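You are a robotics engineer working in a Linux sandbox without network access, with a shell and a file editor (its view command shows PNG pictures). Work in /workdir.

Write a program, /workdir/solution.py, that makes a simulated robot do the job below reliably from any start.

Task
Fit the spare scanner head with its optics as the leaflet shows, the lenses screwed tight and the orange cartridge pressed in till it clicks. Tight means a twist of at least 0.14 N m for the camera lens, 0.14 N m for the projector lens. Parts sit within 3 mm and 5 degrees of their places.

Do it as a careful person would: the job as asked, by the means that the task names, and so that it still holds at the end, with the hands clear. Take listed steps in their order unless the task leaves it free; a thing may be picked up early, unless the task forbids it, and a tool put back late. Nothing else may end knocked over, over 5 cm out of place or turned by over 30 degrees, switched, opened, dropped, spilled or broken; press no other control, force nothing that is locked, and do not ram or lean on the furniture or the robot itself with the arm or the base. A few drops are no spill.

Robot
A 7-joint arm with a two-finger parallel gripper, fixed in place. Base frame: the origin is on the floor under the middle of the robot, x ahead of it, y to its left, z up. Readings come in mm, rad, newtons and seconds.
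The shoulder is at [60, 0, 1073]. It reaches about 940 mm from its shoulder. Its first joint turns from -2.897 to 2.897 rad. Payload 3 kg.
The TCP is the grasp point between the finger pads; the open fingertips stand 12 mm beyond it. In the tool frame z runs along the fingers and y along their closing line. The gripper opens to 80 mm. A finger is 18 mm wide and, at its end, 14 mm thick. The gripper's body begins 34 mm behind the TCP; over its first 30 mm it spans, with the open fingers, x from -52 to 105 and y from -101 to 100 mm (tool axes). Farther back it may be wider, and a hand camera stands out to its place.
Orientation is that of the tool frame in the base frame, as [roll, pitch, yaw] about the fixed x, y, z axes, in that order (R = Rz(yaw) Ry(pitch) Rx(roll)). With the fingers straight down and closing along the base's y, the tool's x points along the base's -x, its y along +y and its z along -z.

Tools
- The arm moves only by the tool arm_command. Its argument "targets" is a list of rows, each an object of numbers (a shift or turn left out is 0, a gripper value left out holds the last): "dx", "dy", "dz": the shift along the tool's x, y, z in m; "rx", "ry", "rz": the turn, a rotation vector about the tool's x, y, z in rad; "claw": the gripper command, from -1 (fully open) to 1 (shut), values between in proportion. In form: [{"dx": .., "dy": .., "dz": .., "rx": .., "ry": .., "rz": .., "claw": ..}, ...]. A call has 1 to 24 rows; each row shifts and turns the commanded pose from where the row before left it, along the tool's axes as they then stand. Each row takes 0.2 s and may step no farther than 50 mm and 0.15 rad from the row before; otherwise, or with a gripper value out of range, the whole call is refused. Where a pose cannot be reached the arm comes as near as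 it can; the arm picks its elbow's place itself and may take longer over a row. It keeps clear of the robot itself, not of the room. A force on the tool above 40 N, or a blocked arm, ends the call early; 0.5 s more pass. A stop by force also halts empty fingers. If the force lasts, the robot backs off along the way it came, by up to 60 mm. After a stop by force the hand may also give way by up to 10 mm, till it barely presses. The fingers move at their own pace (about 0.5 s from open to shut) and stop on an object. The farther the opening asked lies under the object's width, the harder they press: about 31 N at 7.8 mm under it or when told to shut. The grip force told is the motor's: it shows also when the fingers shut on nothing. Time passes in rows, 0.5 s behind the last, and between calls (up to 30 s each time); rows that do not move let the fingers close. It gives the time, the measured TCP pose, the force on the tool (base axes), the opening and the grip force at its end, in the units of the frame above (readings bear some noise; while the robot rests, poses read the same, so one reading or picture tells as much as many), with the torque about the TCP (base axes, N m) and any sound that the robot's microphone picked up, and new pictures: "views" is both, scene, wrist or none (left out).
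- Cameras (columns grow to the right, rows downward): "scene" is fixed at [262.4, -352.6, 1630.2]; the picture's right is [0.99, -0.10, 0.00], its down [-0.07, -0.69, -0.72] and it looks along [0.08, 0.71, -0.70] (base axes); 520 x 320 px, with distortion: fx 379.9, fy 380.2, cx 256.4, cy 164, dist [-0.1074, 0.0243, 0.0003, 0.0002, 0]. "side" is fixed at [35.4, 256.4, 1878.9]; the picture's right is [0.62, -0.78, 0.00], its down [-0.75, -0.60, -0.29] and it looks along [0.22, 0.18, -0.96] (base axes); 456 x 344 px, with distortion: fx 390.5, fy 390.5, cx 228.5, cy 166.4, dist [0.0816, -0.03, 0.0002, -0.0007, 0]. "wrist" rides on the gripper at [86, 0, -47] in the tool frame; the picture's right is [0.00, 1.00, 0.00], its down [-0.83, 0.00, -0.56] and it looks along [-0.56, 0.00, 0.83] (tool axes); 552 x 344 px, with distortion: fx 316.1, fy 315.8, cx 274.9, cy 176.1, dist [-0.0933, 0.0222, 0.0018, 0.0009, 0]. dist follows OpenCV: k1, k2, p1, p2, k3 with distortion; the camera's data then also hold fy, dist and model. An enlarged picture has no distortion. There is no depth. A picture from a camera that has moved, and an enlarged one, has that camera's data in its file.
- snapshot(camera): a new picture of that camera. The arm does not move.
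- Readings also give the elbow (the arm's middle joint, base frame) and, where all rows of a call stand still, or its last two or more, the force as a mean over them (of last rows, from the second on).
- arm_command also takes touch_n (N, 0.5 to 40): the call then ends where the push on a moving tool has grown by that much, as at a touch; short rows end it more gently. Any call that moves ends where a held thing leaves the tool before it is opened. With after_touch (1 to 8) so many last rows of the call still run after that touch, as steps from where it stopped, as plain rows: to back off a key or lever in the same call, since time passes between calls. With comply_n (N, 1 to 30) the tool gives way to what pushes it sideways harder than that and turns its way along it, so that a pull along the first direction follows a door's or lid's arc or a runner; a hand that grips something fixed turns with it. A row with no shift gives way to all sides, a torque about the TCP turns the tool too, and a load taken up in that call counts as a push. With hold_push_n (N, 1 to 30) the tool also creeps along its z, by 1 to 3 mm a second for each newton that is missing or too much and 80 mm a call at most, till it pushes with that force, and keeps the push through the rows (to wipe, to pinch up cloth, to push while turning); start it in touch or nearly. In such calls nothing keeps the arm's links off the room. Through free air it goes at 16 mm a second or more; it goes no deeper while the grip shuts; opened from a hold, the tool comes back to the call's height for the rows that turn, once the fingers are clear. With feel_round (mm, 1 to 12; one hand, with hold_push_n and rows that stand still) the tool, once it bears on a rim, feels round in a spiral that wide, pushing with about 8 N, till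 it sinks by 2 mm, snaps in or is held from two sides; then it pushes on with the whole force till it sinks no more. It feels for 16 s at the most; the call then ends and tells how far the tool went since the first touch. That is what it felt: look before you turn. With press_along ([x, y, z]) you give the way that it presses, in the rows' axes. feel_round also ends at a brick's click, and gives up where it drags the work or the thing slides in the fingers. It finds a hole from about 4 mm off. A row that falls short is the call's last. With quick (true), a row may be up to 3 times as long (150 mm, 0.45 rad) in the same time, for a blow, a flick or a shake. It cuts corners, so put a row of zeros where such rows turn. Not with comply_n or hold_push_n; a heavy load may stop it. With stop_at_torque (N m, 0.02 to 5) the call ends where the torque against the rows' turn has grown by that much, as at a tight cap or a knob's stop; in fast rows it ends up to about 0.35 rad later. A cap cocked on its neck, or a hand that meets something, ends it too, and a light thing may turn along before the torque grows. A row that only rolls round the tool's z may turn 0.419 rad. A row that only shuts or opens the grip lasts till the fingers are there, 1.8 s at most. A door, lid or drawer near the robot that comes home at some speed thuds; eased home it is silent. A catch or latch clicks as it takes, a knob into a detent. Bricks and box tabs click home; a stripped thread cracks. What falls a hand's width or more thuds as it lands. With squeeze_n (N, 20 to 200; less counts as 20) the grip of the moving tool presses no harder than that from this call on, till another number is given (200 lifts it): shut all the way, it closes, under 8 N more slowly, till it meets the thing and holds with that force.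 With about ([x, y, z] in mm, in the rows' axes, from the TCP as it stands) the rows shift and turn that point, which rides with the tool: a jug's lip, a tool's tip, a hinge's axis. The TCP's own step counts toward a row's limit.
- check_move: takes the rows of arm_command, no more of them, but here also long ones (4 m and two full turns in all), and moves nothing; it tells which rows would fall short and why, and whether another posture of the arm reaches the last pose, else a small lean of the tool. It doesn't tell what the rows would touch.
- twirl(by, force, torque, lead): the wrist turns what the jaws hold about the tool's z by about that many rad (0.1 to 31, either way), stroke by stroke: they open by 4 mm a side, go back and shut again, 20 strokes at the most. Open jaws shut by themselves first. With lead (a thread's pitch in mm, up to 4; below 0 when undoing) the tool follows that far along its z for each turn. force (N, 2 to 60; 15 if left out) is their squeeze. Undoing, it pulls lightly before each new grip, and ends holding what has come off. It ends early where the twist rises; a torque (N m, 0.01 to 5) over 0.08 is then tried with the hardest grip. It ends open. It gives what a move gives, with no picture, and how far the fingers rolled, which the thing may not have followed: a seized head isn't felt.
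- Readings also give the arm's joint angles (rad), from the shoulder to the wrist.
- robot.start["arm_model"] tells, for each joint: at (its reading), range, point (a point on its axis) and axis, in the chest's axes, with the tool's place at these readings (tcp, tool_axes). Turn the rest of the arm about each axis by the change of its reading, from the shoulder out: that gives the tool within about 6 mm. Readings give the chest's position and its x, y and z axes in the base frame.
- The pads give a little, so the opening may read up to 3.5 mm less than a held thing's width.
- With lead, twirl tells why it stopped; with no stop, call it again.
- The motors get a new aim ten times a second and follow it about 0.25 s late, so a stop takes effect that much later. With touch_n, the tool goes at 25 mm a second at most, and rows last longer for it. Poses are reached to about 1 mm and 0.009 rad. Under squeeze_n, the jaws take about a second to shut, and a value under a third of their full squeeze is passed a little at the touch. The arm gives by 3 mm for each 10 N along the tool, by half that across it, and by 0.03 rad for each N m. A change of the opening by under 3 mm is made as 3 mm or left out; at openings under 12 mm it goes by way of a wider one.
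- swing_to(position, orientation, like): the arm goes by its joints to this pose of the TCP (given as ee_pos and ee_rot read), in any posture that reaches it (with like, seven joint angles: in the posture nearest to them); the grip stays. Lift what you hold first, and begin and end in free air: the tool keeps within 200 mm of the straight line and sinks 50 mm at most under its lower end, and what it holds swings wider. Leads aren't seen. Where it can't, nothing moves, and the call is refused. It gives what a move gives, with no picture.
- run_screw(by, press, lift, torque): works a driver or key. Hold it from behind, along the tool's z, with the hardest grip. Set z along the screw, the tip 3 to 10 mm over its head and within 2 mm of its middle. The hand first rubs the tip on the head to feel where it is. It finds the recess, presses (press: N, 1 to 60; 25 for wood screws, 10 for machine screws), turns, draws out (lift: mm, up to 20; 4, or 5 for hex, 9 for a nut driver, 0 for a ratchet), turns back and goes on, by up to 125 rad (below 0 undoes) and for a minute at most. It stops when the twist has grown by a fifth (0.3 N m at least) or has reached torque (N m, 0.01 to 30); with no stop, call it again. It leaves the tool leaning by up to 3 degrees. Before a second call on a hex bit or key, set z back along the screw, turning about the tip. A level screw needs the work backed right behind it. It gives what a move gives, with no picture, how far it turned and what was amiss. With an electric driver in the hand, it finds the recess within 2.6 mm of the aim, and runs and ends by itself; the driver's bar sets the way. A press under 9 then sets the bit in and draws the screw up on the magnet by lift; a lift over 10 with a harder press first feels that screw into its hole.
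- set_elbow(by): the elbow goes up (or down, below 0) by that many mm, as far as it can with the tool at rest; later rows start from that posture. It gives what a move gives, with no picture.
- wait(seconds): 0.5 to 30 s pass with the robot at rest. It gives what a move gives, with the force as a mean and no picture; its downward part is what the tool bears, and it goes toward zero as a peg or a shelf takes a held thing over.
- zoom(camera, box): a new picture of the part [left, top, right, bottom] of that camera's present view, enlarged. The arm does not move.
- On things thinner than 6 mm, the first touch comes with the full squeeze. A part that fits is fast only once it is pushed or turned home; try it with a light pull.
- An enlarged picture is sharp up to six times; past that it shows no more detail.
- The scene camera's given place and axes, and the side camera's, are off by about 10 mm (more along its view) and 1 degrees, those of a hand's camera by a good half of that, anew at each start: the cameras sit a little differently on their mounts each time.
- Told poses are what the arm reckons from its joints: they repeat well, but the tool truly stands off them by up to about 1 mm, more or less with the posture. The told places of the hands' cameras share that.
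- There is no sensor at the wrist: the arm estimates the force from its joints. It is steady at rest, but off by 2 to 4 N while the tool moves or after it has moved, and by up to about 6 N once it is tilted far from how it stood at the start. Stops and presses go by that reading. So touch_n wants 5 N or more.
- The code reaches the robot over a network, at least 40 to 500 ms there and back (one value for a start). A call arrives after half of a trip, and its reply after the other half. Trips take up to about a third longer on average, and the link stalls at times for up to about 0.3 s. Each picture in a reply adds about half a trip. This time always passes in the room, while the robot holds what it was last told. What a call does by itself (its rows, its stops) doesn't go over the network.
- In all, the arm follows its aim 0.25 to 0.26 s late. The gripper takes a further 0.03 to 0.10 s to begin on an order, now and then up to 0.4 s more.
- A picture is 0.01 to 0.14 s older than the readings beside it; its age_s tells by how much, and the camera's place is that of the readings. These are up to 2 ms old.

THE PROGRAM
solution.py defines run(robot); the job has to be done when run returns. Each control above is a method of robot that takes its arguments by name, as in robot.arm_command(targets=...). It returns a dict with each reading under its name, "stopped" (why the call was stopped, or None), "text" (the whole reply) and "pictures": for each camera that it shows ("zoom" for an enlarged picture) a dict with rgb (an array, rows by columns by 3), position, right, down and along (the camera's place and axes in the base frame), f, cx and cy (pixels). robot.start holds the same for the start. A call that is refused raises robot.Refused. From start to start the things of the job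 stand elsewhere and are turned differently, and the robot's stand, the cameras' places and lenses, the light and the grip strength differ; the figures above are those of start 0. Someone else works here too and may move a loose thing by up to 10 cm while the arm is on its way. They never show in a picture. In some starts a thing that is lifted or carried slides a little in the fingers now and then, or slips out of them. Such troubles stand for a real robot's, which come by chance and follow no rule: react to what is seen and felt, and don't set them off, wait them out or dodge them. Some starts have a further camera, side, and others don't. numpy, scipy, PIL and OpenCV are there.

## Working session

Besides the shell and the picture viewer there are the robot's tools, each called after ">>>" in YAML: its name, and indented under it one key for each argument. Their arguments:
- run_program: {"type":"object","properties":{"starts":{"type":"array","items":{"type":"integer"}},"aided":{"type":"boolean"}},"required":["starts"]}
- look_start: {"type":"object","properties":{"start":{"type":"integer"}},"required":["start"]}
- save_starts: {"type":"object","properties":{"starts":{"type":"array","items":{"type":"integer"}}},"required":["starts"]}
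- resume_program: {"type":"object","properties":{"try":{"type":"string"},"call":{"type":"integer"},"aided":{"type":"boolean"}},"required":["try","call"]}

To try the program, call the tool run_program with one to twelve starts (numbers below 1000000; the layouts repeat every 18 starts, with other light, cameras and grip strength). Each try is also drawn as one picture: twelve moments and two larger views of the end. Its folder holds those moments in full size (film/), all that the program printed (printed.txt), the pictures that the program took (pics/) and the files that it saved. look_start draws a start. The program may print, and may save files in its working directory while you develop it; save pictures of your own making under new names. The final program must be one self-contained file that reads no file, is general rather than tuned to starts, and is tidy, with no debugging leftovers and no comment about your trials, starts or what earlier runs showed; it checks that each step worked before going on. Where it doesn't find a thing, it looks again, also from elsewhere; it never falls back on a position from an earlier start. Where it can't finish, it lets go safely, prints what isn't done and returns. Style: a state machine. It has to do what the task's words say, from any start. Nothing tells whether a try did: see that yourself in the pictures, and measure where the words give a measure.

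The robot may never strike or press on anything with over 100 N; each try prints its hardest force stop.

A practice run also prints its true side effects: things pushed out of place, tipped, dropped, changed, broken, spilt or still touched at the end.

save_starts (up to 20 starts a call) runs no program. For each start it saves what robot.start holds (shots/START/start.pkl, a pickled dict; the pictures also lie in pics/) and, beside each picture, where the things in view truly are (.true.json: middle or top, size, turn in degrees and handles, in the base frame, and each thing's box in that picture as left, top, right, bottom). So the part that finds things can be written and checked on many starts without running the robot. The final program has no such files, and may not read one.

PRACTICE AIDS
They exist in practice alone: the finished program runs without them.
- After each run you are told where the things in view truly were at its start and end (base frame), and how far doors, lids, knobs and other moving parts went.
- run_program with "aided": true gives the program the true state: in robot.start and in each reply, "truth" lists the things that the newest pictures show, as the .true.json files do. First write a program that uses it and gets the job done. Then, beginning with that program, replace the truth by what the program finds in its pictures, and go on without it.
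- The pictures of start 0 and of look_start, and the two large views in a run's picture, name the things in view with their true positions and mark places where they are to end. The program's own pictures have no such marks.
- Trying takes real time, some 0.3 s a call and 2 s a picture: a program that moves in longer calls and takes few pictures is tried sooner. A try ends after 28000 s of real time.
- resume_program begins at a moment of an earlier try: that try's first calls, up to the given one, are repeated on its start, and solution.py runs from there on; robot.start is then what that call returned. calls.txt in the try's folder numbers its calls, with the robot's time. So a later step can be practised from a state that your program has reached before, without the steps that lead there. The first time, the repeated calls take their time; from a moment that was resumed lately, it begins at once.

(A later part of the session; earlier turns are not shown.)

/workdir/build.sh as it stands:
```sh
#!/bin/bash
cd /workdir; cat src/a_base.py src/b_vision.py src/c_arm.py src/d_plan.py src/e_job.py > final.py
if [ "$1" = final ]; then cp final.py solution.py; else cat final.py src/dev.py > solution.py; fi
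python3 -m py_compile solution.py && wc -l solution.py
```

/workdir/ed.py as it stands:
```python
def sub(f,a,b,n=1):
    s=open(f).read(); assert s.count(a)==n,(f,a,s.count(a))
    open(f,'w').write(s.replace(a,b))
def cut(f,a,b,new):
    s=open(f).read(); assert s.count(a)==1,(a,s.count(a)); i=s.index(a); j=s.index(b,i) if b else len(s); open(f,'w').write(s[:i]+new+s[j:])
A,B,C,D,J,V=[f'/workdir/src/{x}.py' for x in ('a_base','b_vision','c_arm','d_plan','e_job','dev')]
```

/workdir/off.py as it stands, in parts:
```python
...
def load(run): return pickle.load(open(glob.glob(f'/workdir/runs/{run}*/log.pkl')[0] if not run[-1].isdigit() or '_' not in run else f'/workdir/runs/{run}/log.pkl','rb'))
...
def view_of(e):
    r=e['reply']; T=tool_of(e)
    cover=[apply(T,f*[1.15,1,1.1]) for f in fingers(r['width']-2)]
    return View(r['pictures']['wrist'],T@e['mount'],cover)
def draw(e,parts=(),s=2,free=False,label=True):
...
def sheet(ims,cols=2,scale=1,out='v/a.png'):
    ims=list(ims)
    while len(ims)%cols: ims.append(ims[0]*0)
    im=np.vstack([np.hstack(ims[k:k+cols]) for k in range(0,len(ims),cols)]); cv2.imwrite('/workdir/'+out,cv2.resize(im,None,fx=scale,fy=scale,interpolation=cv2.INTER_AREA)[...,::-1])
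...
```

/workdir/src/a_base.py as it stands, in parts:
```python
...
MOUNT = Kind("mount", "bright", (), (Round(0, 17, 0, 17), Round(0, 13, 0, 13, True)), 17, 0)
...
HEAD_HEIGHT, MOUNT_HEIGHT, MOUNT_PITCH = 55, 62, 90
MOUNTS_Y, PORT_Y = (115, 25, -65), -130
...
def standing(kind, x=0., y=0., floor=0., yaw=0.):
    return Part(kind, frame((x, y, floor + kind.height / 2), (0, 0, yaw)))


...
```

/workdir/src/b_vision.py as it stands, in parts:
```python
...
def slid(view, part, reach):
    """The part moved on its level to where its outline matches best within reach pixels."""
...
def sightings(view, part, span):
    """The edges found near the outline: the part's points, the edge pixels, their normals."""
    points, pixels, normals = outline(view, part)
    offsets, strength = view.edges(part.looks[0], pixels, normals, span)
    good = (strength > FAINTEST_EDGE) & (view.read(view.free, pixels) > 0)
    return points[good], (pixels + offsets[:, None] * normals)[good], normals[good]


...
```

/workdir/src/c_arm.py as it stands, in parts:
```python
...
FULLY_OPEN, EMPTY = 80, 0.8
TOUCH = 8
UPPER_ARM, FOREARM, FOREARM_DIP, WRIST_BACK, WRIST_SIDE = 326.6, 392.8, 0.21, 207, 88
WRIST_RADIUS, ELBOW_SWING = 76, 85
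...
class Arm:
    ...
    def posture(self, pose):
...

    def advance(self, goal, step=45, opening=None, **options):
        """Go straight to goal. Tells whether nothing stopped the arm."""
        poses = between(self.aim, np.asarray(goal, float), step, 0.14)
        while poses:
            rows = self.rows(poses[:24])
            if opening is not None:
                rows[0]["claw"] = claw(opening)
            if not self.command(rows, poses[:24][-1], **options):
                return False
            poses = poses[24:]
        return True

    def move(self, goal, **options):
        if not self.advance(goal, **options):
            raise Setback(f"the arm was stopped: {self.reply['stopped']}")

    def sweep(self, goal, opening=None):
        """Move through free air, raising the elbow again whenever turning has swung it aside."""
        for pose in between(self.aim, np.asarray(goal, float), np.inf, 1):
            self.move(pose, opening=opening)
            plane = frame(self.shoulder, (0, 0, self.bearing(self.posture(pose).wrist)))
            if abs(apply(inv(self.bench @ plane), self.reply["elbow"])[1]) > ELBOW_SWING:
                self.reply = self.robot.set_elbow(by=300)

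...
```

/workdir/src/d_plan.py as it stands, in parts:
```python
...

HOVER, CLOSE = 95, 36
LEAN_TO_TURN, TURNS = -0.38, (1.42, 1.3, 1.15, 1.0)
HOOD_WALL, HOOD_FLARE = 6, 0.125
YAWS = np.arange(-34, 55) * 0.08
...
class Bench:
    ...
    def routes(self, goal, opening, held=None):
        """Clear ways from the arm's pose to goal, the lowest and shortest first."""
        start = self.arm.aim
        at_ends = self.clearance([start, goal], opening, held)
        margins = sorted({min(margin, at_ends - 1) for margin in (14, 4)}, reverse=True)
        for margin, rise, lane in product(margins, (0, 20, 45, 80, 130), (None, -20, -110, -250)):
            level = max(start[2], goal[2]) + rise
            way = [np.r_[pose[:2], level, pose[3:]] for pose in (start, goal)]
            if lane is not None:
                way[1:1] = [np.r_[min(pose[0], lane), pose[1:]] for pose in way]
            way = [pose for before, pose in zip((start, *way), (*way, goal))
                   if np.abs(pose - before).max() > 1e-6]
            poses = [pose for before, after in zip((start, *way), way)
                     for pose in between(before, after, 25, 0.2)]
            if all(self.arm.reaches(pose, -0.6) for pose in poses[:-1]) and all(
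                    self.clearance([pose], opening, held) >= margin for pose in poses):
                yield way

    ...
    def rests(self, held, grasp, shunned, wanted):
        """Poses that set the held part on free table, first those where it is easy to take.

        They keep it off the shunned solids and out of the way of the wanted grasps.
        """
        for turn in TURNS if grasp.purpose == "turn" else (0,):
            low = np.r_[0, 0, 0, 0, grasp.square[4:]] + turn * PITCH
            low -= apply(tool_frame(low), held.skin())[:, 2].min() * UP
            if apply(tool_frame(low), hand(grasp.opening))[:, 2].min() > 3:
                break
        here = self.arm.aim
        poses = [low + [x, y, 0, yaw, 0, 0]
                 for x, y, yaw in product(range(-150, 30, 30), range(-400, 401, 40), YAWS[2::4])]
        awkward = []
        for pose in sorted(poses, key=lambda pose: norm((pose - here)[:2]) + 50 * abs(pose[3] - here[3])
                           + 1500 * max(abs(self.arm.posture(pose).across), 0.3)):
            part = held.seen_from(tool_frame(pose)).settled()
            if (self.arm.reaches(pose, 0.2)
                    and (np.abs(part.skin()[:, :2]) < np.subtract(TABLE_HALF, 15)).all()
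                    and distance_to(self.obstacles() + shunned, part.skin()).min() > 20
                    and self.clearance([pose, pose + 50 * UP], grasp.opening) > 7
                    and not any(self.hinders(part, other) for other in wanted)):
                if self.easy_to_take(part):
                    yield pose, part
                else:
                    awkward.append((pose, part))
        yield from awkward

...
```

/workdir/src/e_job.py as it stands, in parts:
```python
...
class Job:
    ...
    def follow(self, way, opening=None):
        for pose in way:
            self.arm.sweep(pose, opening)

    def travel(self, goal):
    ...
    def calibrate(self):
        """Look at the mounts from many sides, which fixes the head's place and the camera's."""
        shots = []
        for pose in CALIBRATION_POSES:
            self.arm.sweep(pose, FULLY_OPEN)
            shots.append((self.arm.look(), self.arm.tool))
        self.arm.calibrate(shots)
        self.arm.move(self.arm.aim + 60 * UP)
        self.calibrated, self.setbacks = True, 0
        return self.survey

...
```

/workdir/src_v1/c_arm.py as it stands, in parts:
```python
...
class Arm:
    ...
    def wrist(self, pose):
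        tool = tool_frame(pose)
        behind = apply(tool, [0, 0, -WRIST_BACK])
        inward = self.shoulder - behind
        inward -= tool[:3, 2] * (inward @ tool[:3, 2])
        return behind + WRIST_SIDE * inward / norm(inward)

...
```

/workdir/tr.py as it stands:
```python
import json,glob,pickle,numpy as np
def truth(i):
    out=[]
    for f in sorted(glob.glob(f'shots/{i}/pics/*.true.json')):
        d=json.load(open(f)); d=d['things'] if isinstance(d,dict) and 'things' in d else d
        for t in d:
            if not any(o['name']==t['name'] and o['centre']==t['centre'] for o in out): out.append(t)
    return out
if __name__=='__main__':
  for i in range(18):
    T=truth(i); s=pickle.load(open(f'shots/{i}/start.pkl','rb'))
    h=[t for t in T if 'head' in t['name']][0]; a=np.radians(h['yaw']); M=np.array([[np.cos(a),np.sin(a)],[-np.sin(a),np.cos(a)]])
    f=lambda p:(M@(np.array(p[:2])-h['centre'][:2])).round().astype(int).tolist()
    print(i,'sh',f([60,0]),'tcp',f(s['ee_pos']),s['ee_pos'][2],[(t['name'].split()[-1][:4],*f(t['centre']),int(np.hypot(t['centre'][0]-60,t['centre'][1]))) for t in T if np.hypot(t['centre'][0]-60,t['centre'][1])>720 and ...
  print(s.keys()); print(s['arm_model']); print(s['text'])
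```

```bash
cd /workdir && python3 - <<'E'
from ed import *
sub(D,"""HOVER, CLOSE = 95, 36
""","""HOVER, CLOSE = 95, 36
LANES = (None, -20, -65, -110, -250)        # ways round the leaflet, by x; the last is over the floor
""")
sub(D,'''        """Clear ways from the arm's pose to goal, the lowest and shortest first."""
''','''        """Clear ways from the arm's pose to goal, the lowest and shortest first.

        A held part is kept over the table if that can be done.
        """
''')
sub(D,'''        for margin, rise, lane in product(margins, (0, 20, 45, 80, 130), (None, -20, -110, -250)):
''','''        for margin, rise, lane in sorted(product(margins, (0, 20, 45, 80, 130), LANES),
                                         key=lambda choice: bool(held) and choice[2] == LANES[-1]):
''')
sub(D,'''        here = self.arm.aim
        poses = [low + [x, y, 0, yaw, 0, 0]
                 for x, y, yaw in product(range(-150, 30, 30), range(-400, 401, 40), YAWS[2::4])]
        awkward = []
        for pose in sorted(poses, key=lambda pose: norm((pose - here)[:2]) + 50 * abs(pose[3] - here[3])
                           + 1500 * max(abs(self.arm.posture(pose).across), 0.3)):
''','''
        def cost(pose):
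            """Near places are best, unless they are close to the table's edge or hard on the wrist."""
            way = pose - self.arm.aim
            return (norm(way[:2]) + 50 * abs(way[3]) + 3 * max(-90 - pose[0], 0)
                    + 1500 * max(abs(self.arm.posture(pose).across), 0.3))

        awkward = []
        places = product(range(-150, 30, 30), range(-400, 401, 40), YAWS[2::4])
        for pose in sorted((low + [x, y, 0, yaw, 0, 0] for x, y, yaw in places), key=cost):
''')
sub(C,'''    def sweep(self, goal, opening=None):''','''    def sweep(self, goal, **options):''')
sub(C,'''            self.move(pose, opening=opening)
''','''            self.move(pose, **options)
''')
sub(J,'''            self.arm.sweep(pose, opening)
''','''            self.arm.sweep(pose, opening=opening, step=CARRYING_STEP if self.held else FREE_STEP)
''')
sub(J,'''self.arm.sweep(pose, FULLY_OPEN)''','''self.arm.sweep(pose, opening=FULLY_OPEN)''')
sub(C,'''TOUCH = 8
''','''FREE_STEP, CARRYING_STEP = 45, 22
TOUCH = 8
''')
sub(C,"goal, step=45, opening","goal, step=FREE_STEP, opening")
E
cat plan_test.py | sed -n '/for i in map/,$p'; (OMP_NUM_THREADS=1 python3 plan_test.py 0 1 2 3 4 5 6 7 8 > p0.txt 2>&1 & OMP_NUM_THREADS=1 python3 plan_test.py 9 10 11 12 13 14 15 16 17 > p1.txt 2>&1; wait); cat p0.txt p1.txt | cut -c1-220 | head -60
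```

```text
for i in map(int,sys.argv[1:]):
    st=pickle.load(open(f'shots/{i}/start.pkl','rb')); T=truth(i); h=[t for t in T if 'head' in t['name']]
    m,a=(h[0]['centre'][:2],np.radians(h[0]['yaw']+90)) if h else (HEAD[i],np.pi/4)
    arm=Arm(FakeRobot(st)); arm.shift_bench(frame((*m,740),(0,0,a))); b=Bench(arm)
    for t in T:
        if t['name'] in NAME:
            k=NAME[t['name']]; c=apply(inv(arm.bench),t['centre']); y=np.radians(t['yaw'])-a
            b.loose.append(lying(k,c[0],c[1],yaw=y+np.pi) if k is CARTRIDGE else standing(k,c[0],c[1],yaw=y-np.pi/2))
    out=[]; t0=time.time(); arm.aim=np.array(PARK_POSE,float)
    for kind,y in STEPS:
        part=sorted([p for p in b.loose if p.kind is kind],key=lambda p:norm(p.middle-arm.shoulder))[0]
        for _ in range(3):
            g=None
            for g in b.grasps(part):
                w=b.way_to(backed(g.pose,HOVER),g.opening)
                if w is not None: break
            if g is None or w is None: out.append(f'{kind.name[:4]}{part.middle[:2].round()} NONE'); break
            room=b.clearance([g.pose],g.opening,but=part)
            if g.purpose!='fit' or room<6 or abs(g.pose[3])>1.8: out.append(f'{kind.name[:4]}{part.middle[:2].round()} {g.purpose} {g.pose[3:]} w{g.width:.0f}+{g.spare:.0f} room {room:.0f} {"" if arm.reaches(g.pose) else "HARD"}')
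            b.loose.remove(part); arm.aim=g.pose+40*UP
            if g.purpose=='fit': break
            held=part.seen_from(inv(tool_frame(g.square)))
            for pose,part in b.rests(held,g,[],[]):
                if b.way_to(pose+30*UP,g.width,held) is not None: break
            else: out.append('NO REST'); break
            out[-1]+=f' -> {pose[:2]} {pose[3]:.1f}'; b.loose.append(part); arm.aim=pose+50*UP
        b.fitted.append(standing(kind,0,y,kind.seat)); arm.aim=np.array([0,y,200,0,0,0.])
    print(i,round(time.time()-t0),'s',*[o for o in out if ("guar" not in o or "shift" not in o) or "HARD" in o],sep='\n   ' )
0
   18
   s
   filt[ 82. 478.] shift [ 0.  -0.2  0. ] w25+16 room 17  -> [  0. 400.] 0.0
   hood[  53. -250.] fit [0.16 0.   0.  ] w53+16 room 5 
   cart[-110. -283.] shift [0.28 0.   0.  ] w24+16 room 9  -> [ -90. -280.] -1.3
   cart[ -94. -267.] turn [ 1.86 -0.38  0.  ] w24+16 room 10  -> [ -90. -280.] -0.6
1
   23
   s
   filt[ 29. 211.] shift [2.  0.4 0. ] w25+16 room 6  -> [  0. 280.] 1.3
   hood[ 127. -276.] shift [-2.4  0.7  0. ] w53+16 room 7  -> [ -30. -280.] -1.0
   cart[-138. -151.] shift [-0.79  0.    0.  ] w24+16 room 9  -> [ -90. -200.] -1.6
   cart[ -90. -214.] turn [ 1.54 -0.38  0.  ] w24+16 room 10  -> [ -90. -240.] -1.0
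2
   19
   s
   filt[104. 320.] shift [2.56 0.4  0.  ] w25+16 room 16  -> [  0. 280.] 3.5
   hood[  28. -201.] shift [ 1.04 -0.38  0.  ] w53+16 room 5  -> [   0. -240.] 0.6
   cart[  32. -375.] turn [ 1.06 -0.38  0.  ] w24+16 room 10  -> [-150. -280.] 0.0
3
   21
   s
   filt[128. 272.] shift [2.4 0.7 0. ] w25+16 room 9  -> [  0. 320.] 1.0
   cart[  97. -285.] shift [0.94 0.   0.15] w38+25 room 7  -> [   0. -360.] 1.0
   cart[   0. -360.] turn [-0.61 -0.38  0.  ] w24+16 room 10  -> [ -60. -320.] -0.6
4
   19
   s
   cart[ -75. -214.] shift [-0.26 -0.3   0.  ] w24+16 room 9  -> [   0. -400.] -1.6
   cart[  -0. -414.] turn [ 1.54 -0.38  0.  ] w24+16 room 9  -> [ -60. -400.] -0.3
5
   18
   s
   hood[ 115. -265.] shift [ 1.28 -0.38  0.12] w6+16 room 7  -> [   0. -280.] 0.6
   cart[-146. -207.] turn [ 2.18 -0.38  0.  ] w24+16 room 9  -> [-150. -200.] -1.0
6
   22
   s
   proj[ 91. 304.] shift [-0.32 -0.38  0.  ] w38+16 room 14  -> [  0. 320.] -0.3
   hood[ 124. -264.] shift [ 1.36 -0.38  0.53] w6+16 room 1  -> [ -30. -280.] 0.3
   cart[  30. -262.] turn [ 0.68 -0.38  0.  ] w24+16 room 10  -> [-150. -200.] -1.3
7
   24
   s
   filt[ 82. 264.] shift [-0.64 -0.2   0.  ] w25+16 room 6  -> [  0. 360.] -0.6
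   cart[-172.   22.] shift [-0.  0.  0.] w38+16 room 9  -> [-30. 320.] 1.3
   cart[-30. 320.] turn [-0.29 -0.38  0.  ] w24+16 room 10  -> [-90. 240.] 0.6
8
   20
   s
   hood[  99. -379.] shift [ 0.   -0.38  0.  ] w53+16 room 29  -> [   0. -360.] 0.0
   cart[-167. -325.] shift [-0.31  0.    0.  ] w24+16 room 9  -> [ -90. -320.] -0.3
   cart[ -77. -324.] turn [-0.32 -0.38  0.  ] w24+16 room 10  -> [-150. -280.] 0.0
9
   16
   s
   cart[-177. -257.] turn [ 1.26 -0.38  0.  ] w24+16 room 10  -> [-120. -280.] 0.0
10
   19
```

```bash
cd /workdir && grep -h "NONE\|NO REST" p0.txt p1.txt; ./build.sh
```

```text
   filt[148. 380.] NONE
   filt[154. 297.] NONE
1567 solution.py
```

>>> run_program:
  starts: [161,162,163,164,165,166,167,168,169,170,171,172]

```text
start 161: the program ran to its end; ended at 800 s after 516 calls; force stops 0; side effects: none; picture: runs/031_start161/film.png
truly, at the start (base frame, mm): blue filter middle [462.0, 291.0, 749.0], turned 17.0 degrees; lens hood middle [630.0, -185.0, 754.0], turned 46.0 degrees; blue filter middle [754.0, 362.0, 749.0], turned -88.0 degrees; lens hood middle [719.0, -306.0, 754.0], turned 34.0 degrees; blue filter middle [579.0, 325.0, 749.0], turned -56.0 degrees; lens hood middle [496.0, -295.0, 754.0], turned 139.0 degrees; yellow lens guard middle [457.0, 52.0, 752.0], turned -92.0 degrees; camera lens middle [711.0, 461.0, 765.0], turned 118.0 degrees; projector lens middle [556.0, 437.0, 765.0], turned -145.0 degrees; camera lens middle [466.0, 517.0, 765.0], turned 60.0 degrees; drying cartridge middle [511.0, -188.0, 751.0], turned 14.0 degrees; leaflet middle [741.0, 65.0, 958.0], turned -90.0 degrees; spare scanner head middle [600.0, 65.0, 773.0], turned -90.0 degrees
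truly, at the end (base frame, mm): blue filter middle [600.0, 180.0, 804.0], turned 17.0 degrees; lens hood middle [600.0, 90.0, 839.0], turned -14.0 degrees; blue filter middle [600.0, 0.0, 804.0], turned -180.0 degrees; lens hood middle [600.0, 0.0, 839.0], turned 33.0 degrees; blue filter middle [600.0, 90.0, 804.0], turned -24.0 degrees; lens hood middle [600.0, 180.0, 839.0], turned 138.0 degrees; yellow lens guard middle [600.0, 89.0, 807.0], turned -90.0 degrees; camera lens middle [600.0, 0.0, 820.0], turned -169.0 degrees; projector lens middle [600.0, 90.0, 820.0], turned -75.0 degrees; camera lens middle [599.0, 180.0, 820.0], turned 129.0 degrees; drying cartridge middle [600.0, -65.0, 814.0], turned -24.0 degrees; leaflet middle [741.0, 65.0, 958.0], turned -90.0 degrees; spare scanner head middle [600.0, 65.0, 773.0], turned -90.0 degrees
The head is fitted.
real 664 cpu 59 13:44:39

start 162: the program ran to its end; ended at 768 s after 489 calls; force stops 0; side effects: none; picture: runs/031_start162/film.png
truly, at the start (base frame, mm): blue filter middle [98.0, 796.0, 749.0], turned 40.0 degrees; lens hood middle [672.0, 114.0, 754.0], turned 137.0 degrees; blue filter middle [185.0, 694.0, 749.0], turned -174.0 degrees; lens hood middle [681.0, 220.0, 754.0], turned 163.0 degrees; blue filter middle [69.0, 646.0, 749.0], turned -105.0 degrees; lens hood middle [592.0, 261.0, 754.0], turned -145.0 degrees; yellow lens guard middle [356.0, 259.0, 752.0], turned -34.0 degrees; camera lens middle [134.0, 463.0, 765.0], turned 73.0 degrees; projector lens middle [208.0, 619.0, 765.0], turned -10.0 degrees; camera lens middle [93.0, 568.0, 765.0], turned -152.0 degrees; drying cartridge middle [500.0, 122.0, 751.0], turned -119.0 degrees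; leaflet middle [478.0, 499.0, 958.0], turned -45.0 degrees; spare scanner head middle [378.0, 400.0, 773.0], turned -45.0 degrees
truly, at the end (base frame, mm): blue filter middle [424.0, 354.0, 804.0], turned 41.0 degrees; lens hood middle [360.0, 418.0, 839.0], turned 137.0 degrees; blue filter middle [360.0, 417.0, 804.0], turned 177.0 degrees; lens hood middle [424.0, 354.0, 839.0], turned 163.0 degrees; blue filter middle [297.0, 481.0, 804.0], turned -110.0 degrees; lens hood middle [297.0, 481.0, 839.0], turned 128.0 degrees; yellow lens guard middle [361.0, 418.0, 807.0], turned -45.0 degrees; camera lens middle [296.0, 480.0, 820.0], turned 142.0 degrees; projector lens middle [360.0, 417.0, 820.0], turned 41.0 degrees; camera lens middle [424.0, 353.0, 820.0], turned -83.0 degrees; drying cartridge middle [470.0, 307.0, 814.0], turned 35.0 degrees; leaflet middle [478.0, 500.0, 958.0], turned -45.0 degrees; spare scanner head middle [378.0, 399.0, 773.0], turned -45.0 degrees
The head is fitted.
real 664 cpu 46 13:43:54

start 163: the program ran to its end; ended at 971 s after 524 calls; force stops 0; side effects: none; picture: runs/031_start163/film.png
truly, at the start (base frame, mm): blue filter middle [629.0, 176.0, 749.0], turned 34.0 degrees; lens hood middle [727.0, -311.0, 754.0], turned 127.0 degrees; blue filter middle [708.0, 389.0, 749.0], turned -46.0 degrees; lens hood middle [541.0, -243.0, 754.0], turned 92.0 degrees; blue filter middle [578.0, 290.0, 749.0], turned -18.0 degrees; lens hood middle [579.0, -353.0, 754.0], turned 24.0 degrees; yellow lens guard middle [479.0, 17.0, 752.0], turned 90.0 degrees; camera lens middle [534.0, 228.0, 765.0], turned 80.0 degrees; projector lens middle [424.0, 220.0, 765.0], turned -84.0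 degrees; camera lens middle [703.0, 279.0, 765.0], turned 122.0 degrees; drying cartridge middle [462.0, -186.0, 751.0], turned 135.0 degrees; leaflet middle [741.0, -35.0, 958.0], turned -90.0 degrees; spare scanner head middle [600.0, -35.0, 773.0], turned -90.0 degrees
truly, at the end (base frame, mm): blue filter middle [600.0, -10.0, 804.0], turned -7.0 degrees; lens hood middle [600.0, -100.0, 839.0], turned -151.0 degrees; blue filter middle [600.0, -100.0, 804.0], turned -70.0 degrees; lens hood middle [601.0, 80.0, 839.0], turned 74.0 degrees; blue filter middle [600.0, 80.0, 804.0], turned -18.0 degrees; lens hood middle [600.0, -11.0, 839.0], turned 24.0 degrees; yellow lens guard middle [600.0, -11.0, 807.0], turned 90.0 degrees; camera lens middle [600.0, 80.0, 820.0], turned 149.0 degrees; projector lens middle [600.0, -10.0, 820.0], turned -16.0 degrees; camera lens middle [600.0, -100.0, 820.0], turned -138.0 degrees; drying cartridge middle [600.0, -165.0, 814.0], turned -41.0 degrees; leaflet middle [741.0, -35.0, 958.0], turned -90.0 degrees; spare scanner head middle [600.0, -35.0, 773.0], turned -90.0 degrees
The head is fitted.
real 762 cpu 58 13:43:53

start 164: the program ran to its end; ended at 854 s after 527 calls; force stops 0; side effects: none; picture: runs/031_start164/film.png
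truly, at the start (base frame, mm): blue filter middle [378.0, 682.0, 749.0], turned -11.0 degrees; lens hood middle [682.0, 348.0, 754.0], turned -41.0 degrees; blue filter middle [202.0, 659.0, 749.0], turned -112.0 degrees; lens hood middle [597.0, 301.0, 754.0], turned 20.0 degrees; blue filter middle [367.0, 770.0, 749.0], turned -110.0 degrees; lens hood middle [640.0, 208.0, 754.0], turned -61.0 degrees; yellow lens guard middle [440.0, 397.0, 752.0], turned -46.0 degrees; camera lens middle [284.0, 505.0, 765.0], turned 122.0 degrees; projector lens middle [112.0, 707.0, 765.0], turned 141.0 degrees; camera lens middle [265.0, 730.0, 765.0], turned -2.0 degrees; drying cartridge middle [808.0, 227.0, 751.0], turned 106.0 degrees
truly, at the end (base frame, mm): blue filter middle [467.0, 524.0, 804.0], turned -69.0 degrees; lens hood middle [530.0, 460.0, 839.0], turned -100.0 degrees; blue filter middle [404.0, 587.0, 804.0], turned -102.0 degrees; lens hood middle [404.0, 587.0, 839.0], turned 11.0 degrees; blue filter middle [530.0, 460.0, 804.0], turned -79.0 degrees; lens hood middle [467.0, 523.0, 839.0], turned -60.0 degrees; yellow lens guard middle [467.0, 524.0, 807.0], turned -45.0 degrees; camera lens middle [403.0, 587.0, 820.0], turned -169.0 degrees; projector lens middle [467.0, 523.0, 820.0], turned -150.0 degrees; camera lens middle [530.0, 460.0, 820.0], turned 68.0 degrees; drying cartridge middle [576.0, 414.0, 814.0], turned 51.0 degrees; leaflet middle [584.0, 605.0, 958.0], turned -45.0 degrees; spare scanner head middle [484.0, 505.0, 773.0], turned -45.0 degrees
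The head is fitted.
real 677 cpu 55 13:44:15

start 165: the program ran to its end; ended at 708 s after 493 calls; force stops 0; side effects: none; picture: runs/031_start165/film.png
truly, at the start (base frame, mm): blue filter middle [678.0, 237.0, 749.0], turned -121.0 degrees; lens hood middle [472.0, -375.0, 754.0], turned -115.0 degrees; blue filter middle [516.0, 402.0, 749.0], turned 135.0 degrees; lens hood middle [445.0, -248.0, 754.0], turned 39.0 degrees; blue filter middle [552.0, 297.0, 749.0], turned 169.0 degrees; lens hood middle [567.0, -300.0, 754.0], turned 94.0 degrees; yellow lens guard middle [426.0, -21.0, 752.0], turned -81.0 degrees; camera lens middle [388.0, 325.0, 765.0], turned -132.0 degrees; projector lens middle [460.0, 196.0, 765.0], turned -118.0 degrees; camera lens middle [444.0, 420.0, 765.0], turned 132.0 degrees; drying cartridge middle [647.0, -320.0, 751.0], turned -65.0 degrees
truly, at the end (base frame, mm): blue filter middle [550.0, -100.0, 804.0], turned -132.0 degrees; lens hood middle [550.0, -11.0, 839.0], turned -115.0 degrees; blue filter middle [550.0, -10.0, 804.0], turned 135.0 degrees; lens hood middle [550.0, 80.0, 839.0], turned 39.0 degrees; blue filter middle [550.0, 80.0, 804.0], turned 169.0 degrees; lens hood middle [550.0, -101.0, 839.0], turned 62.0 degrees; yellow lens guard middle [550.0, -10.0, 807.0], turned -90.0 degrees; camera lens middle [550.0, 80.0, 820.0], turned -60.0 degrees; projector lens middle [550.0, -10.0, 820.0], turned -49.0 degrees; camera lens middle [550.0, -100.0, 820.0], turned -166.0 degrees; drying cartridge middle [550.0, -165.0, 814.0], turned 10.0 degrees; leaflet middle [691.0, -35.0, 958.0], turned -90.0 degrees; spare scanner head middle [550.0, -35.0, 773.0],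 turned -90.0 degrees
The head is fitted.
real 612 cpu 48 13:44:32

start 166: the program ran to its end; ended at 898 s after 501 calls; force stops 0; side effects: none; picture: runs/031_start166/film.png
truly, at the start (base frame, mm): blue filter middle [96.0, 702.0, 749.0], turned -145.0 degrees; lens hood middle [553.0, 277.0, 754.0], turned 32.0 degrees; blue filter middle [93.0, 422.0, 749.0], turned -127.0 degrees; lens hood middle [639.0, 169.0, 754.0], turned 105.0 degrees; blue filter middle [112.0, 483.0, 749.0], turned -15.0 degrees; lens hood middle [511.0, 149.0, 754.0], turned -32.0 degrees; yellow lens guard middle [272.0, 360.0, 752.0], turned -43.0 degrees; camera lens middle [144.0, 546.0, 765.0], turned -164.0 degrees; projector lens middle [6.0, 741.0, 765.0], turned 114.0 degrees; camera lens middle [68.0, 623.0, 765.0], turned 74.0 degrees; drying cartridge middle [441.0, 231.0, 751.0], turned -150.0 degrees; spare scanner head middle [343.0, 435.0, 773.0], turned -45.0 degrees; leaflet middle [442.0, 534.0, 958.0], turned -45.0 degrees
truly, at the end (base frame, mm): blue filter middle [389.0, 389.0, 804.0], turned -141.0 degrees; lens hood middle [326.0, 452.0, 839.0], turned -9.0 degrees; blue filter middle [262.0, 517.0, 804.0], turned -126.0 degrees; lens hood middle [389.0, 390.0, 839.0], turned 105.0 degrees; blue filter middle [325.0, 453.0, 804.0], turned -15.0 degrees; lens hood middle [261.0, 516.0, 839.0], turned -32.0 degrees; yellow lens guard middle [326.0, 453.0, 807.0], turned -45.0 degrees; camera lens middle [261.0, 516.0, 820.0], turned -95.0 degrees; projector lens middle [325.0, 453.0, 820.0], turned 158.0 degrees; camera lens middle [389.0, 389.0, 820.0], turned 141.0 degrees; drying cartridge middle [435.0, 343.0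, 814.0], turned 118.0 degrees; leaflet middle [442.0, 534.0, 958.0], turned -45.0 degrees; spare scanner head middle [343.0, 435.0, 773.0], turned -45.0 degrees
The head is fitted.
real 732 cpu 54 13:43:54

start 167: the program ran to its end; ended at 692 s after 474 calls; force stops 0; side effects: none; picture: runs/031_start167/film.png
truly, at the start (base frame, mm): blue filter middle [290.0, 479.0, 749.0], turned 37.0 degrees; lens hood middle [756.0, 136.0, 754.0], turned 110.0 degrees; blue filter middle [367.0, 655.0, 749.0], turned -80.0 degrees; lens hood middle [737.0, 284.0, 754.0], turned 8.0 degrees; blue filter middle [348.0, 426.0, 749.0], turned 22.0 degrees; lens hood middle [824.0, 329.0, 754.0], turned -10.0 degrees; yellow lens guard middle [483.0, 337.0, 752.0], turned -40.0 degrees; camera lens middle [158.0, 686.0, 765.0], turned 37.0 degrees; projector lens middle [403.0, 591.0, 765.0], turned -124.0 degrees; camera lens middle [274.0, 599.0, 765.0], turned -44.0 degrees; drying cartridge middle [598.0, 185.0, 751.0], turned 171.0 degrees; spare scanner head middle [555.0, 435.0, 773.0], turned -45.0 degrees; leaflet middle [654.0, 534.0, 958.0], turned -45.0 degrees
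truly, at the end (base frame, mm): blue filter middle [537.0, 453.0, 804.0], turned 37.0 degrees; lens hood middle [474.0, 517.0, 839.0], turned 111.0 degrees; blue filter middle [601.0, 389.0, 804.0], turned -26.0 degrees; lens hood middle [538.0, 453.0, 839.0], turned -52.0 degrees; blue filter middle [474.0, 516.0, 804.0], turned 59.0 degrees; lens hood middle [601.0, 389.0, 839.0], turned -42.0 degrees; yellow lens guard middle [537.0, 453.0, 807.0], turned -45.0 degrees; camera lens middle [601.0, 389.0, 820.0], turned 106.0 degrees; projector lens middle [537.0, 453.0, 820.0], turned -23.0 degrees; camera lens middle [473.0, 516.0, 820.0], turned 25.0 degrees; drying cartridge middle [647.0, 343.0, 814.0], turned 39.0 degrees; leaflet middle [654.0, 534.0, 958.0], turned -45.0 degrees; spare scanner head middle [555.0, 435.0, 773.0], turned -45.0 degrees
The head is fitted.
real 581 cpu 45 13:44:10

start 168: the program ran to its end; ended at 724 s after 303 calls; force stops 0; side effects: none; picture: runs/031_start168/film.png
truly, at the start (base frame, mm): blue filter middle [378.0, 577.0, 749.0], turned -114.0 degrees; lens hood middle [864.0, 371.0, 754.0], turned -24.0 degrees; blue filter middle [277.0, 605.0, 749.0], turned -143.0 degrees; lens hood middle [648.0, 210.0, 754.0], turned -1.0 degrees; blue filter middle [185.0, 653.0, 749.0], turned 177.0 degrees; lens hood middle [802.0, 191.0, 754.0], turned 61.0 degrees; yellow lens guard middle [521.0, 384.0, 752.0], turned 128.0 degrees; camera lens middle [171.0, 731.0, 765.0], turned 60.0 degrees; projector lens middle [439.0, 749.0, 765.0], turned -54.0 degrees; camera lens middle [273.0, 697.0, 765.0], turned 5.0 degrees; drying cartridge middle [797.0, 306.0, 751.0], turned 84.0 degrees
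truly, at the end (base frame, mm): blue filter middle [573.0, 488.0, 804.0], turned -114.0 degrees; lens hood middle [864.0, 371.0, 754.0], turned -24.0 degrees; blue filter middle [509.0, 551.0, 804.0], turned -143.0 degrees; lens hood middle [648.0, 210.0, 754.0], turned -1.0 degrees; blue filter middle [637.0, 425.0, 804.0], turned 178.0 degrees; lens hood middle [802.0, 191.0, 754.0], turned 61.0 degrees; yellow lens guard middle [521.0, 384.0, 752.0], turned 128.0 degrees; camera lens middle [171.0, 731.0, 765.0], turned 60.0 degrees; projector lens middle [300.0, 634.0, 763.0], turned 107.0 degrees; camera lens middle [509.0, 551.0, 820.0], turned 73.0 degrees; drying cartridge middle [797.0, 306.0, 751.0], turned 84.0 degrees; leaflet middle [690.0, 570.0, 958.0], turned -45.0 degrees; spare scanner head middle [590.0, 470.0, 773.0], turned -45.0 degrees
bring: the arm was stopped: stopped in row 3: the held thing left the tool; the commanded pose is now the measured one
bring: the arm was stopped: stopped in row 8: the held thing left the tool; the commanded pose is now the measured one
set_down: there is no free place for the projector lens
set_down: there is no free place for the projector lens
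set_down: there is no free place for the projector lens
set_down: there is no free place for the projector lens
set_down: there is no free place for the projector lens
set_down: there is no free place for the projector lens
set_down: there is no free place for the projector lens
set_down: there is no free place for the projector lens
set_down: there is no free place for the projector lens
Not done: projector lens, camera lens, guard, hood, hood, hood, cartridge
real 729 cpu 244 13:44:33

start 169: the program ran to its end; ended at 725 s after 488 calls; force stops 0; side effects: none; picture: runs/031_start169/film.png
truly, at the start (base frame, mm): blue filter middle [244.0, 552.0, 749.0], turned 97.0 degrees; lens hood middle [683.0, 271.0, 754.0], turned -177.0 degrees; blue filter middle [285.0, 680.0, 749.0], turned 69.0 degrees; lens hood middle [460.0, 226.0, 754.0], turned -20.0 degrees; blue filter middle [71.0, 656.0, 749.0], turned -106.0 degrees; lens hood middle [533.0, 185.0, 754.0], turned 133.0 degrees; yellow lens guard middle [319.0, 397.0, 752.0], turned -43.0 degrees; camera lens middle [204.0, 627.0, 765.0], turned -154.0 degrees; projector lens middle [188.0, 767.0, 765.0], turned -97.0 degrees; camera lens middle [121.0, 598.0, 765.0], turned -104.0 degrees; drying cartridge middle [277.0, 329.0, 751.0], turned -45.0 degrees; leaflet middle [513.0, 534.0, 958.0], turned -45.0 degrees; spare scanner head middle [414.0, 435.0, 773.0], turned -45.0 degrees
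truly, at the end (base frame, mm): blue filter middle [332.0, 516.0, 804.0], turned 148.0 degrees; lens hood middle [460.0, 389.0, 839.0], turned 166.0 degrees; blue filter middle [459.0, 389.0, 804.0], turned 68.0 degrees; lens hood middle [331.0, 516.0, 839.0], turned -6.0 degrees; blue filter middle [396.0, 453.0, 804.0], turned -137.0 degrees; lens hood middle [395.0, 452.0, 839.0], turned 133.0 degrees; yellow lens guard middle [396.0, 453.0, 807.0], turned -45.0 degrees; camera lens middle [459.0, 389.0, 820.0], turned -85.0 degrees; projector lens middle [396.0, 452.0, 820.0], turned -24.0 degrees; camera lens middle [332.0, 516.0, 820.0], turned -35.0 degrees; drying cartridge middle [506.0, 343.0, 814.0], turned 140.0 degrees; leaflet middle [513.0, 534.0, 958.0], turned -45.0 degrees; spare scanner head middle [413.0, 435.0, 773.0], turned -45.0 degrees
The head is fitted.
real 607 cpu 52 13:44:35

start 170: the program ran to its end; ended at 837 s after 503 calls; force stops 0; side effects: none; picture: runs/031_start170/film.png
truly, at the start (base frame, mm): blue filter middle [355.0, 712.0, 749.0], turned -19.0 degrees; lens hood middle [592.0, 249.0, 754.0], turned 122.0 degrees; blue filter middle [309.0, 666.0, 749.0], turned -66.0 degrees; lens hood middle [858.0, 272.0, 754.0], turned 141.0 degrees; blue filter middle [279.0, 612.0, 749.0], turned 18.0 degrees; lens hood middle [684.0, 177.0, 754.0], turned -168.0 degrees; yellow lens guard middle [466.0, 383.0, 752.0], turned -42.0 degrees; camera lens middle [303.0, 491.0, 765.0], turned 138.0 degrees; projector lens middle [374.0, 631.0, 765.0], turned 95.0 degrees; camera lens middle [217.0, 700.0, 765.0], turned 106.0 degrees; drying cartridge middle [632.0, 122.0, 751.0], turned 27.0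 degrees; spare scanner head middle [520.0, 470.0, 773.0], turned -45.0 degrees; leaflet middle [619.0, 570.0, 958.0], turned -45.0 degrees
truly, at the end (base frame, mm): blue filter middle [566.0, 424.0, 804.0], turned 45.0 degrees; lens hood middle [438.0, 552.0, 839.0], turned 122.0 degrees; blue filter middle [502.0, 488.0, 804.0], turned -43.0 degrees; lens hood middle [566.0, 424.0, 839.0], turned 141.0 degrees; blue filter middle [438.0, 552.0, 804.0], turned 4.0 degrees; lens hood middle [502.0, 488.0, 839.0], turned -168.0 degrees; yellow lens guard middle [502.0, 488.0, 807.0], turned -45.0 degrees; camera lens middle [438.0, 551.0, 820.0], turned -153.0 degrees; projector lens middle [502.0, 488.0, 820.0], turned -160.0 degrees; camera lens middle [566.0, 424.0, 820.0], turned 174.0 degrees; drying cartridge middle [612.0, 378.0, 814.0], turned 63.0 degrees; leaflet middle [619.0, 570.0, 958.0], turned -45.0 degrees; spare scanner head middle [520.0, 470.0, 773.0], turned -45.0 degrees
The head is fitted.
real 697 cpu 49 13:43:54

start 171: the program ran to its end; ended at 395 s after 323 calls; force stops 0; side effects: none; picture: runs/031_start171/film.png
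truly, at the start (base frame, mm): blue filter middle [178.0, 744.0, 749.0], turned 160.0 degrees; lens hood middle [509.0, 270.0, 754.0], turned 137.0 degrees; blue filter middle [224.0, 513.0, 749.0], turned 128.0 degrees; lens hood middle [618.0, 112.0, 754.0], turned -16.0 degrees; blue filter middle [119.0, 680.0, 749.0], turned -76.0 degrees; lens hood middle [640.0, 309.0, 754.0], turned 7.0 degrees; yellow lens guard middle [386.0, 384.0, 752.0], turned -40.0 degrees; camera lens middle [330.0, 749.0, 765.0], turned 63.0 degrees; projector lens middle [272.0, 680.0, 765.0], turned 66.0 degrees; camera lens middle [178.0, 627.0, 765.0], turned -126.0 degrees; drying cartridge middle [540.0, 163.0, 751.0], turned 117.0 degrees; spare scanner head middle [449.0, 470.0, 773.0], turned -45.0 degrees; leaflet middle [548.0, 570.0, 958.0], turned -45.0 degrees
truly, at the end (base frame, mm): blue filter middle [178.0, 744.0, 749.0], turned 160.0 degrees; lens hood middle [509.0, 270.0, 754.0], turned 137.0 degrees; blue filter middle [224.0, 513.0, 749.0], turned 128.0 degrees; lens hood middle [618.0, 112.0, 754.0], turned -16.0 degrees; blue filter middle [119.0, 680.0, 749.0], turned -76.0 degrees; lens hood middle [640.0, 309.0, 754.0], turned 7.0 degrees; yellow lens guard middle [386.0, 384.0, 752.0], turned -40.0 degrees; camera lens middle [330.0, 749.0, 765.0], turned 63.0 degrees; projector lens middle [272.0, 680.0, 765.0], turned 66.0 degrees; camera lens middle [178.0, 627.0, 765.0], turned -126.0 degrees; drying cartridge middle [540.0, 163.0, 751.0], turned 117.0 degrees; spare scanner head middle [449.0, 470.0, 773.0], turned -45.0 degrees; leaflet middle [548.0, 570.0, 958.0], turned -45.0 degrees
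calibrate: the mounts were not seen clearly
calibrate: the mounts were not seen clearly
calibrate: the mounts were not seen clearly
calibrate: the mounts were not seen clearly
calibrate: the mounts were not seen clearly
calibrate: the mounts were not seen clearly
calibrate: the mounts were not seen clearly
calibrate: the mounts were not seen clearly
calibrate: the mounts were not seen clearly
calibrate: the mounts were not seen clearly
calibrate: the mounts were not seen clearly
Not done: filter, filter, filter, camera lens, projector lens, camera lens, guard, hood, hood, hood, cartridge
real 270 cpu 16 13:44:14

start 172: the program ran to its end; ended at 1073 s after 556 calls; force stops 0; side effects: none; picture: runs/031_start172/film.png
truly, at the start (base frame, mm): blue filter middle [418.0, 615.0, 749.0], turned -74.0 degrees; lens hood middle [832.0, 313.0, 754.0], turned 124.0 degrees; blue filter middle [390.0, 486.0, 749.0], turned 44.0 degrees; lens hood middle [751.0, 262.0, 754.0], turned -20.0 degrees; blue filter middle [284.0, 719.0, 749.0], turned -160.0 degrees; lens hood middle [635.0, 197.0, 754.0], turned -173.0 degrees; yellow lens guard middle [456.0, 330.0, 752.0], turned -45.0 degrees; camera lens middle [329.0, 449.0, 765.0], turned 60.0 degrees; projector lens middle [372.0, 664.0, 765.0], turned 3.0 degrees; camera lens middle [313.0, 596.0, 765.0], turned 3.0 degrees; drying cartridge middle [718.0, 126.0, 751.0], turned -27.0 degrees; leaflet middle [654.0, 534.0, 958.0], turned -45.0 degrees; spare scanner head middle [555.0, 435.0, 773.0], turned -45.0 degrees
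truly, at the end (base frame, mm): blue filter middle [535.0, 451.0, 804.0], turned -31.0 degrees; lens hood middle [600.0, 389.0, 839.0], turned -151.0 degrees; blue filter middle [470.0, 514.0, 804.0], turned 46.0 degrees; lens hood middle [535.0, 452.0, 839.0], turned -57.0 degrees; blue filter middle [600.0, 389.0, 804.0], turned -145.0 degrees; lens hood middle [470.0, 514.0, 839.0], turned -174.0 degrees; yellow lens guard middle [536.0, 452.0, 807.0], turned -44.0 degrees; camera lens middle [470.0, 514.0, 820.0], turned 127.0 degrees; projector lens middle [535.0, 451.0, 820.0], turned 72.0 degrees; camera lens middle [600.0, 389.0, 820.0], turned 78.0 degrees; drying cartridge middle [646.0, 344.0, 814.0], turned 26.0 degrees; leaflet middle [654.0, 534.0, 958.0], turned -45.0 degrees; spare scanner head middle [553.0, 434.0, 773.0], turned -44.0 degrees
bring: the arm was stopped: stopped in row 3: the held thing left the tool; the commanded pose is now the measured one
take: the hood did not come along
The head is fitted.
real 844 cpu 87 13:44:12
```

```bash
cd /workdir && sed -n '1,/== recover/p' runs/031_start171/trace.txt | cut -c1-130; grep "bench" runs/031_start171/trace.txt | head -8; cat > u8.py <<'E'
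from off import *
L=load('031_start171')
E=[e for e in L if e['state'] in('calibrate','find_head')][:9]
rings=[standing(MOUNT,0,y,MOUNT_HEIGHT) for y in MOUNTS_Y]
ims=[]
for e in E:
    v=view_of(e); M=[slid(v,r,16) for r in rings]
    print(e['n'],[(round(m.support,2),len(sightings(v,m,3)[0])) for m in M])
    ims.append(draw(e,M,s=1,label=False))
sheet(ims,3,1)
E
python3 u8.py
```

```text
== find_head step 0 cpu 0
  #1 t1 n3 [-109.7 -236.0 260.4 | -0.777 0.004 0.002] F[-1.2, 0.1, -0.2] Tz-0.14 w80.0 q7 0.45   
  #2 t3 n6 [-90.2 25.1 229.7 | 0.001 0.000 0.004] F[0.1, 1.5, 0.1] Tz-0.16 w80.0 q7 0.20   
  #3 t4 n1 [-90.0 24.5 230.0 | -0.003 -0.002 -0.001] F[0.0, 1.5, 0.1] Tz-0.14 w80.0 q7 0.20 {'views': 'wrist'}  
   bench [438.48 458.64 740.  ] mount [ 88.1   -0.07 -46.7 ]
== touch_head step 0 cpu 2
  #4 t6 n4 [0.3 69.6 93.0 | 0.000 -0.000 -0.002] F[-0.6, 0.3, -0.1] Tz-0.22 w0.0 q7 0.36   
  #5 t11 n24 [0.3 70.1 67.6 | 0.000 -0.002 -0.002] F[-0.2, 0.4, 0.5] Tz-0.07 w0.0 q7 0.37 {'touch_n': 8} row 20: the force on the 
  #6 t12 n18 [0.2 70.0 67.6 | 0.000 -0.000 -0.002] F[-0.3, -0.5, 1.1] Tz-0.09 w0.0 q7 0.37 {'touch_n': 13} row 6: the force on the
  #7 t13 n1 [0.0 70.4 111.3 | 0.001 -0.003 -0.002] F[-0.8, -0.3, -0.6] Tz-0.07 w0.0 q7 0.35   
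   bench [438.48 458.64 740.6 ] mount [ 88.1   -0.07 -46.7 ]
== calibrate step 0 cpu 2
  #8 t14 n2 [-30.0 24.4 179.4 | 0.000 0.002 0.002] F[-0.1, 0.5, -1.4] Tz-0.05 w79.8 q7 0.23   
  #9 t15 n1 [-29.9 24.9 179.4 | 0.000 0.005 0.004] F[-0.1, 0.4, -0.9] Tz-0.05 w79.8 q7 0.23 {'views': 'wrist'}  
  #10 t17 n7 [-19.7 60.0 150.1 | 0.903 -0.002 0.002] F[-0.7, -0.2, -0.8] Tz-0.2 w79.8 q7 -0.53   
  #11 t18 n1 [-19.7 60.2 150.3 | 0.899 -0.004 0.002] F[-0.7, -0.3, -0.6] Tz-0.2 w79.8 q7 -0.53 {'views': 'wrist'}  
  #12 t19 n5 [-20.1 54.9 145.1 | 0.447 0.002 -0.151] F[-1.2, 1.7, -1.3] Tz0.04 w79.8 q7 -0.27   
  #13 t21 n5 [-20.0 50.1 140.3 | -0.005 0.003 -0.297] F[0.5, 1.1, -0.3] Tz-0.19 w79.8 q7 -0.06   
  #14 t22 n1 [-20.0 50.1 140.4 | -0.001 0.003 -0.295] F[0.7, 1.1, -0.6] Tz-0.2 w79.8 q7 -0.06 {'views': 'wrist'}  
  #15 t23 n4 [-24.8 24.8 139.9 | -0.002 0.394 -0.001] F[-1.0, 1.4, -1.0] Tz0.03 w79.8 q7 0.21   
  #16 t24 n1 [-24.8 25.3 140.0 | -0.002 0.394 -0.001] F[-0.9, 1.3, -0.8] Tz0.01 w79.8 q7 0.20 {'views': 'wrist'}  
  #17 t25 n3 [-9.8 25.2 112.7 | 0.000 0.005 -0.004] F[-0.8, -0.1, 0.6] Tz-0.08 w79.8 q7 0.27   
  #18 t26 n1 [-10.5 25.4 112.2 | 0.000 0.002 -0.002] F[-1.1, 0.2, 0.2] Tz-0.03 w79.8 q7 0.27 {'views': 'wrist'}  
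  #19 t27 n2 [-49.9 25.3 149.6 | -0.003 -0.248 -0.001] F[-0.5, 1.0, 0.2] Tz-0.07 w79.8 q7 0.38   
  #20 t27 n1 [-49.9 25.6 149.9 | -0.002 -0.245 -0.000] F[-0.3, 1.3, 0.9] Tz-0.07 w79.8 q7 0.38 {'views': 'wrist'}  
  #21 t28 n3 [-20.0 -0.6 140.1 | 0.000 -0.000 0.301] F[-0.7, 0.8, 0.1] Tz-0.2 w79.8 q7 0.52   
  #22 t29 n1 [-19.9 0.0 140.2 | 0.002 -0.002 0.301] F[-0.6, 0.2, -0.1] Tz-0.16 w79.8 q7 0.52 {'views': 'wrist'}  
  #23 t31 n5 [-20.0 -5.1 145.2 | -0.452 -0.000 0.147] F[-0.8, 0.1, -1.0] Tz-0.18 w79.8 q7 0.74   
  #24 t32 n5 [-19.5 -10.0 150.0 | -0.895 -0.002 -0.001] F[-0.5, -0.2, -1.1] Tz-0.24 w79.8 q7 1.02   
  #25 t33 n1 [-19.6 -10.1 150.3 | -0.895 -0.002 -0.001] F[-0.2, -0.3, -1.0] Tz-0.26 w79.8 q7 1.02 {'views': 'wrist'}  
   !! Setback('the mounts were not seen clearly')
== recover step 0 cpu 2
   bench [438.48 458.64 740.  ] mount [ 88.1   -0.07 -46.7 ]
   bench [438.48 458.64 740.6 ] mount [ 88.1   -0.07 -46.7 ]
   bench [438.74 458.2  740.  ] mount [ 88.1   -0.07 -46.7 ]
   bench [438.74 458.2  740.3 ] mount [ 88.1   -0.07 -46.7 ]
   bench [438.59 459.05 740.  ] mount [ 88.1   -0.07 -46.7 ]
   bench [438.59 459.05 740.4 ] mount [ 88.1   -0.07 -46.7 ]
   bench [439.11 458.55 740.  ] mount [ 88.1   -0.07 -46.7 ]
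   bench [439.11 458.55 740.5 ] mount [ 88.1   -0.07 -46.7 ]
3 [(np.float64(0.97), 80), (np.float64(0.98), 80), (np.float64(0.98), 80)]
9 [(np.float64(0.99), 80), (np.float64(0.99), 80), (np.float64(0.99), 80)]
11 [(np.float64(0.31), 77), (np.float64(0.05), 17), (np.float64(0.04), 6)]
14 [(np.float64(0.96), 80), (np.float64(0.96), 80), (np.float64(0.4), 33)]
16 [(np.float64(0.24), 28), (np.float64(0.98), 80), (np.float64(0.27), 28)]
18 [(np.float64(0.95), 80), (np.float64(0.99), 80), (np.float64(0.92), 77)]
20 [(np.float64(0.97), 80), (np.float64(0.98), 80), (np.float64(0.98), 80)]
22 [(np.float64(0.4), 33), (np.float64(0.99), 80), (np.float64(0.99), 80)]
25 [(np.float64(0.05), 15), (np.float64(0.05), 26), (np.float64(0.81), 80)]
```

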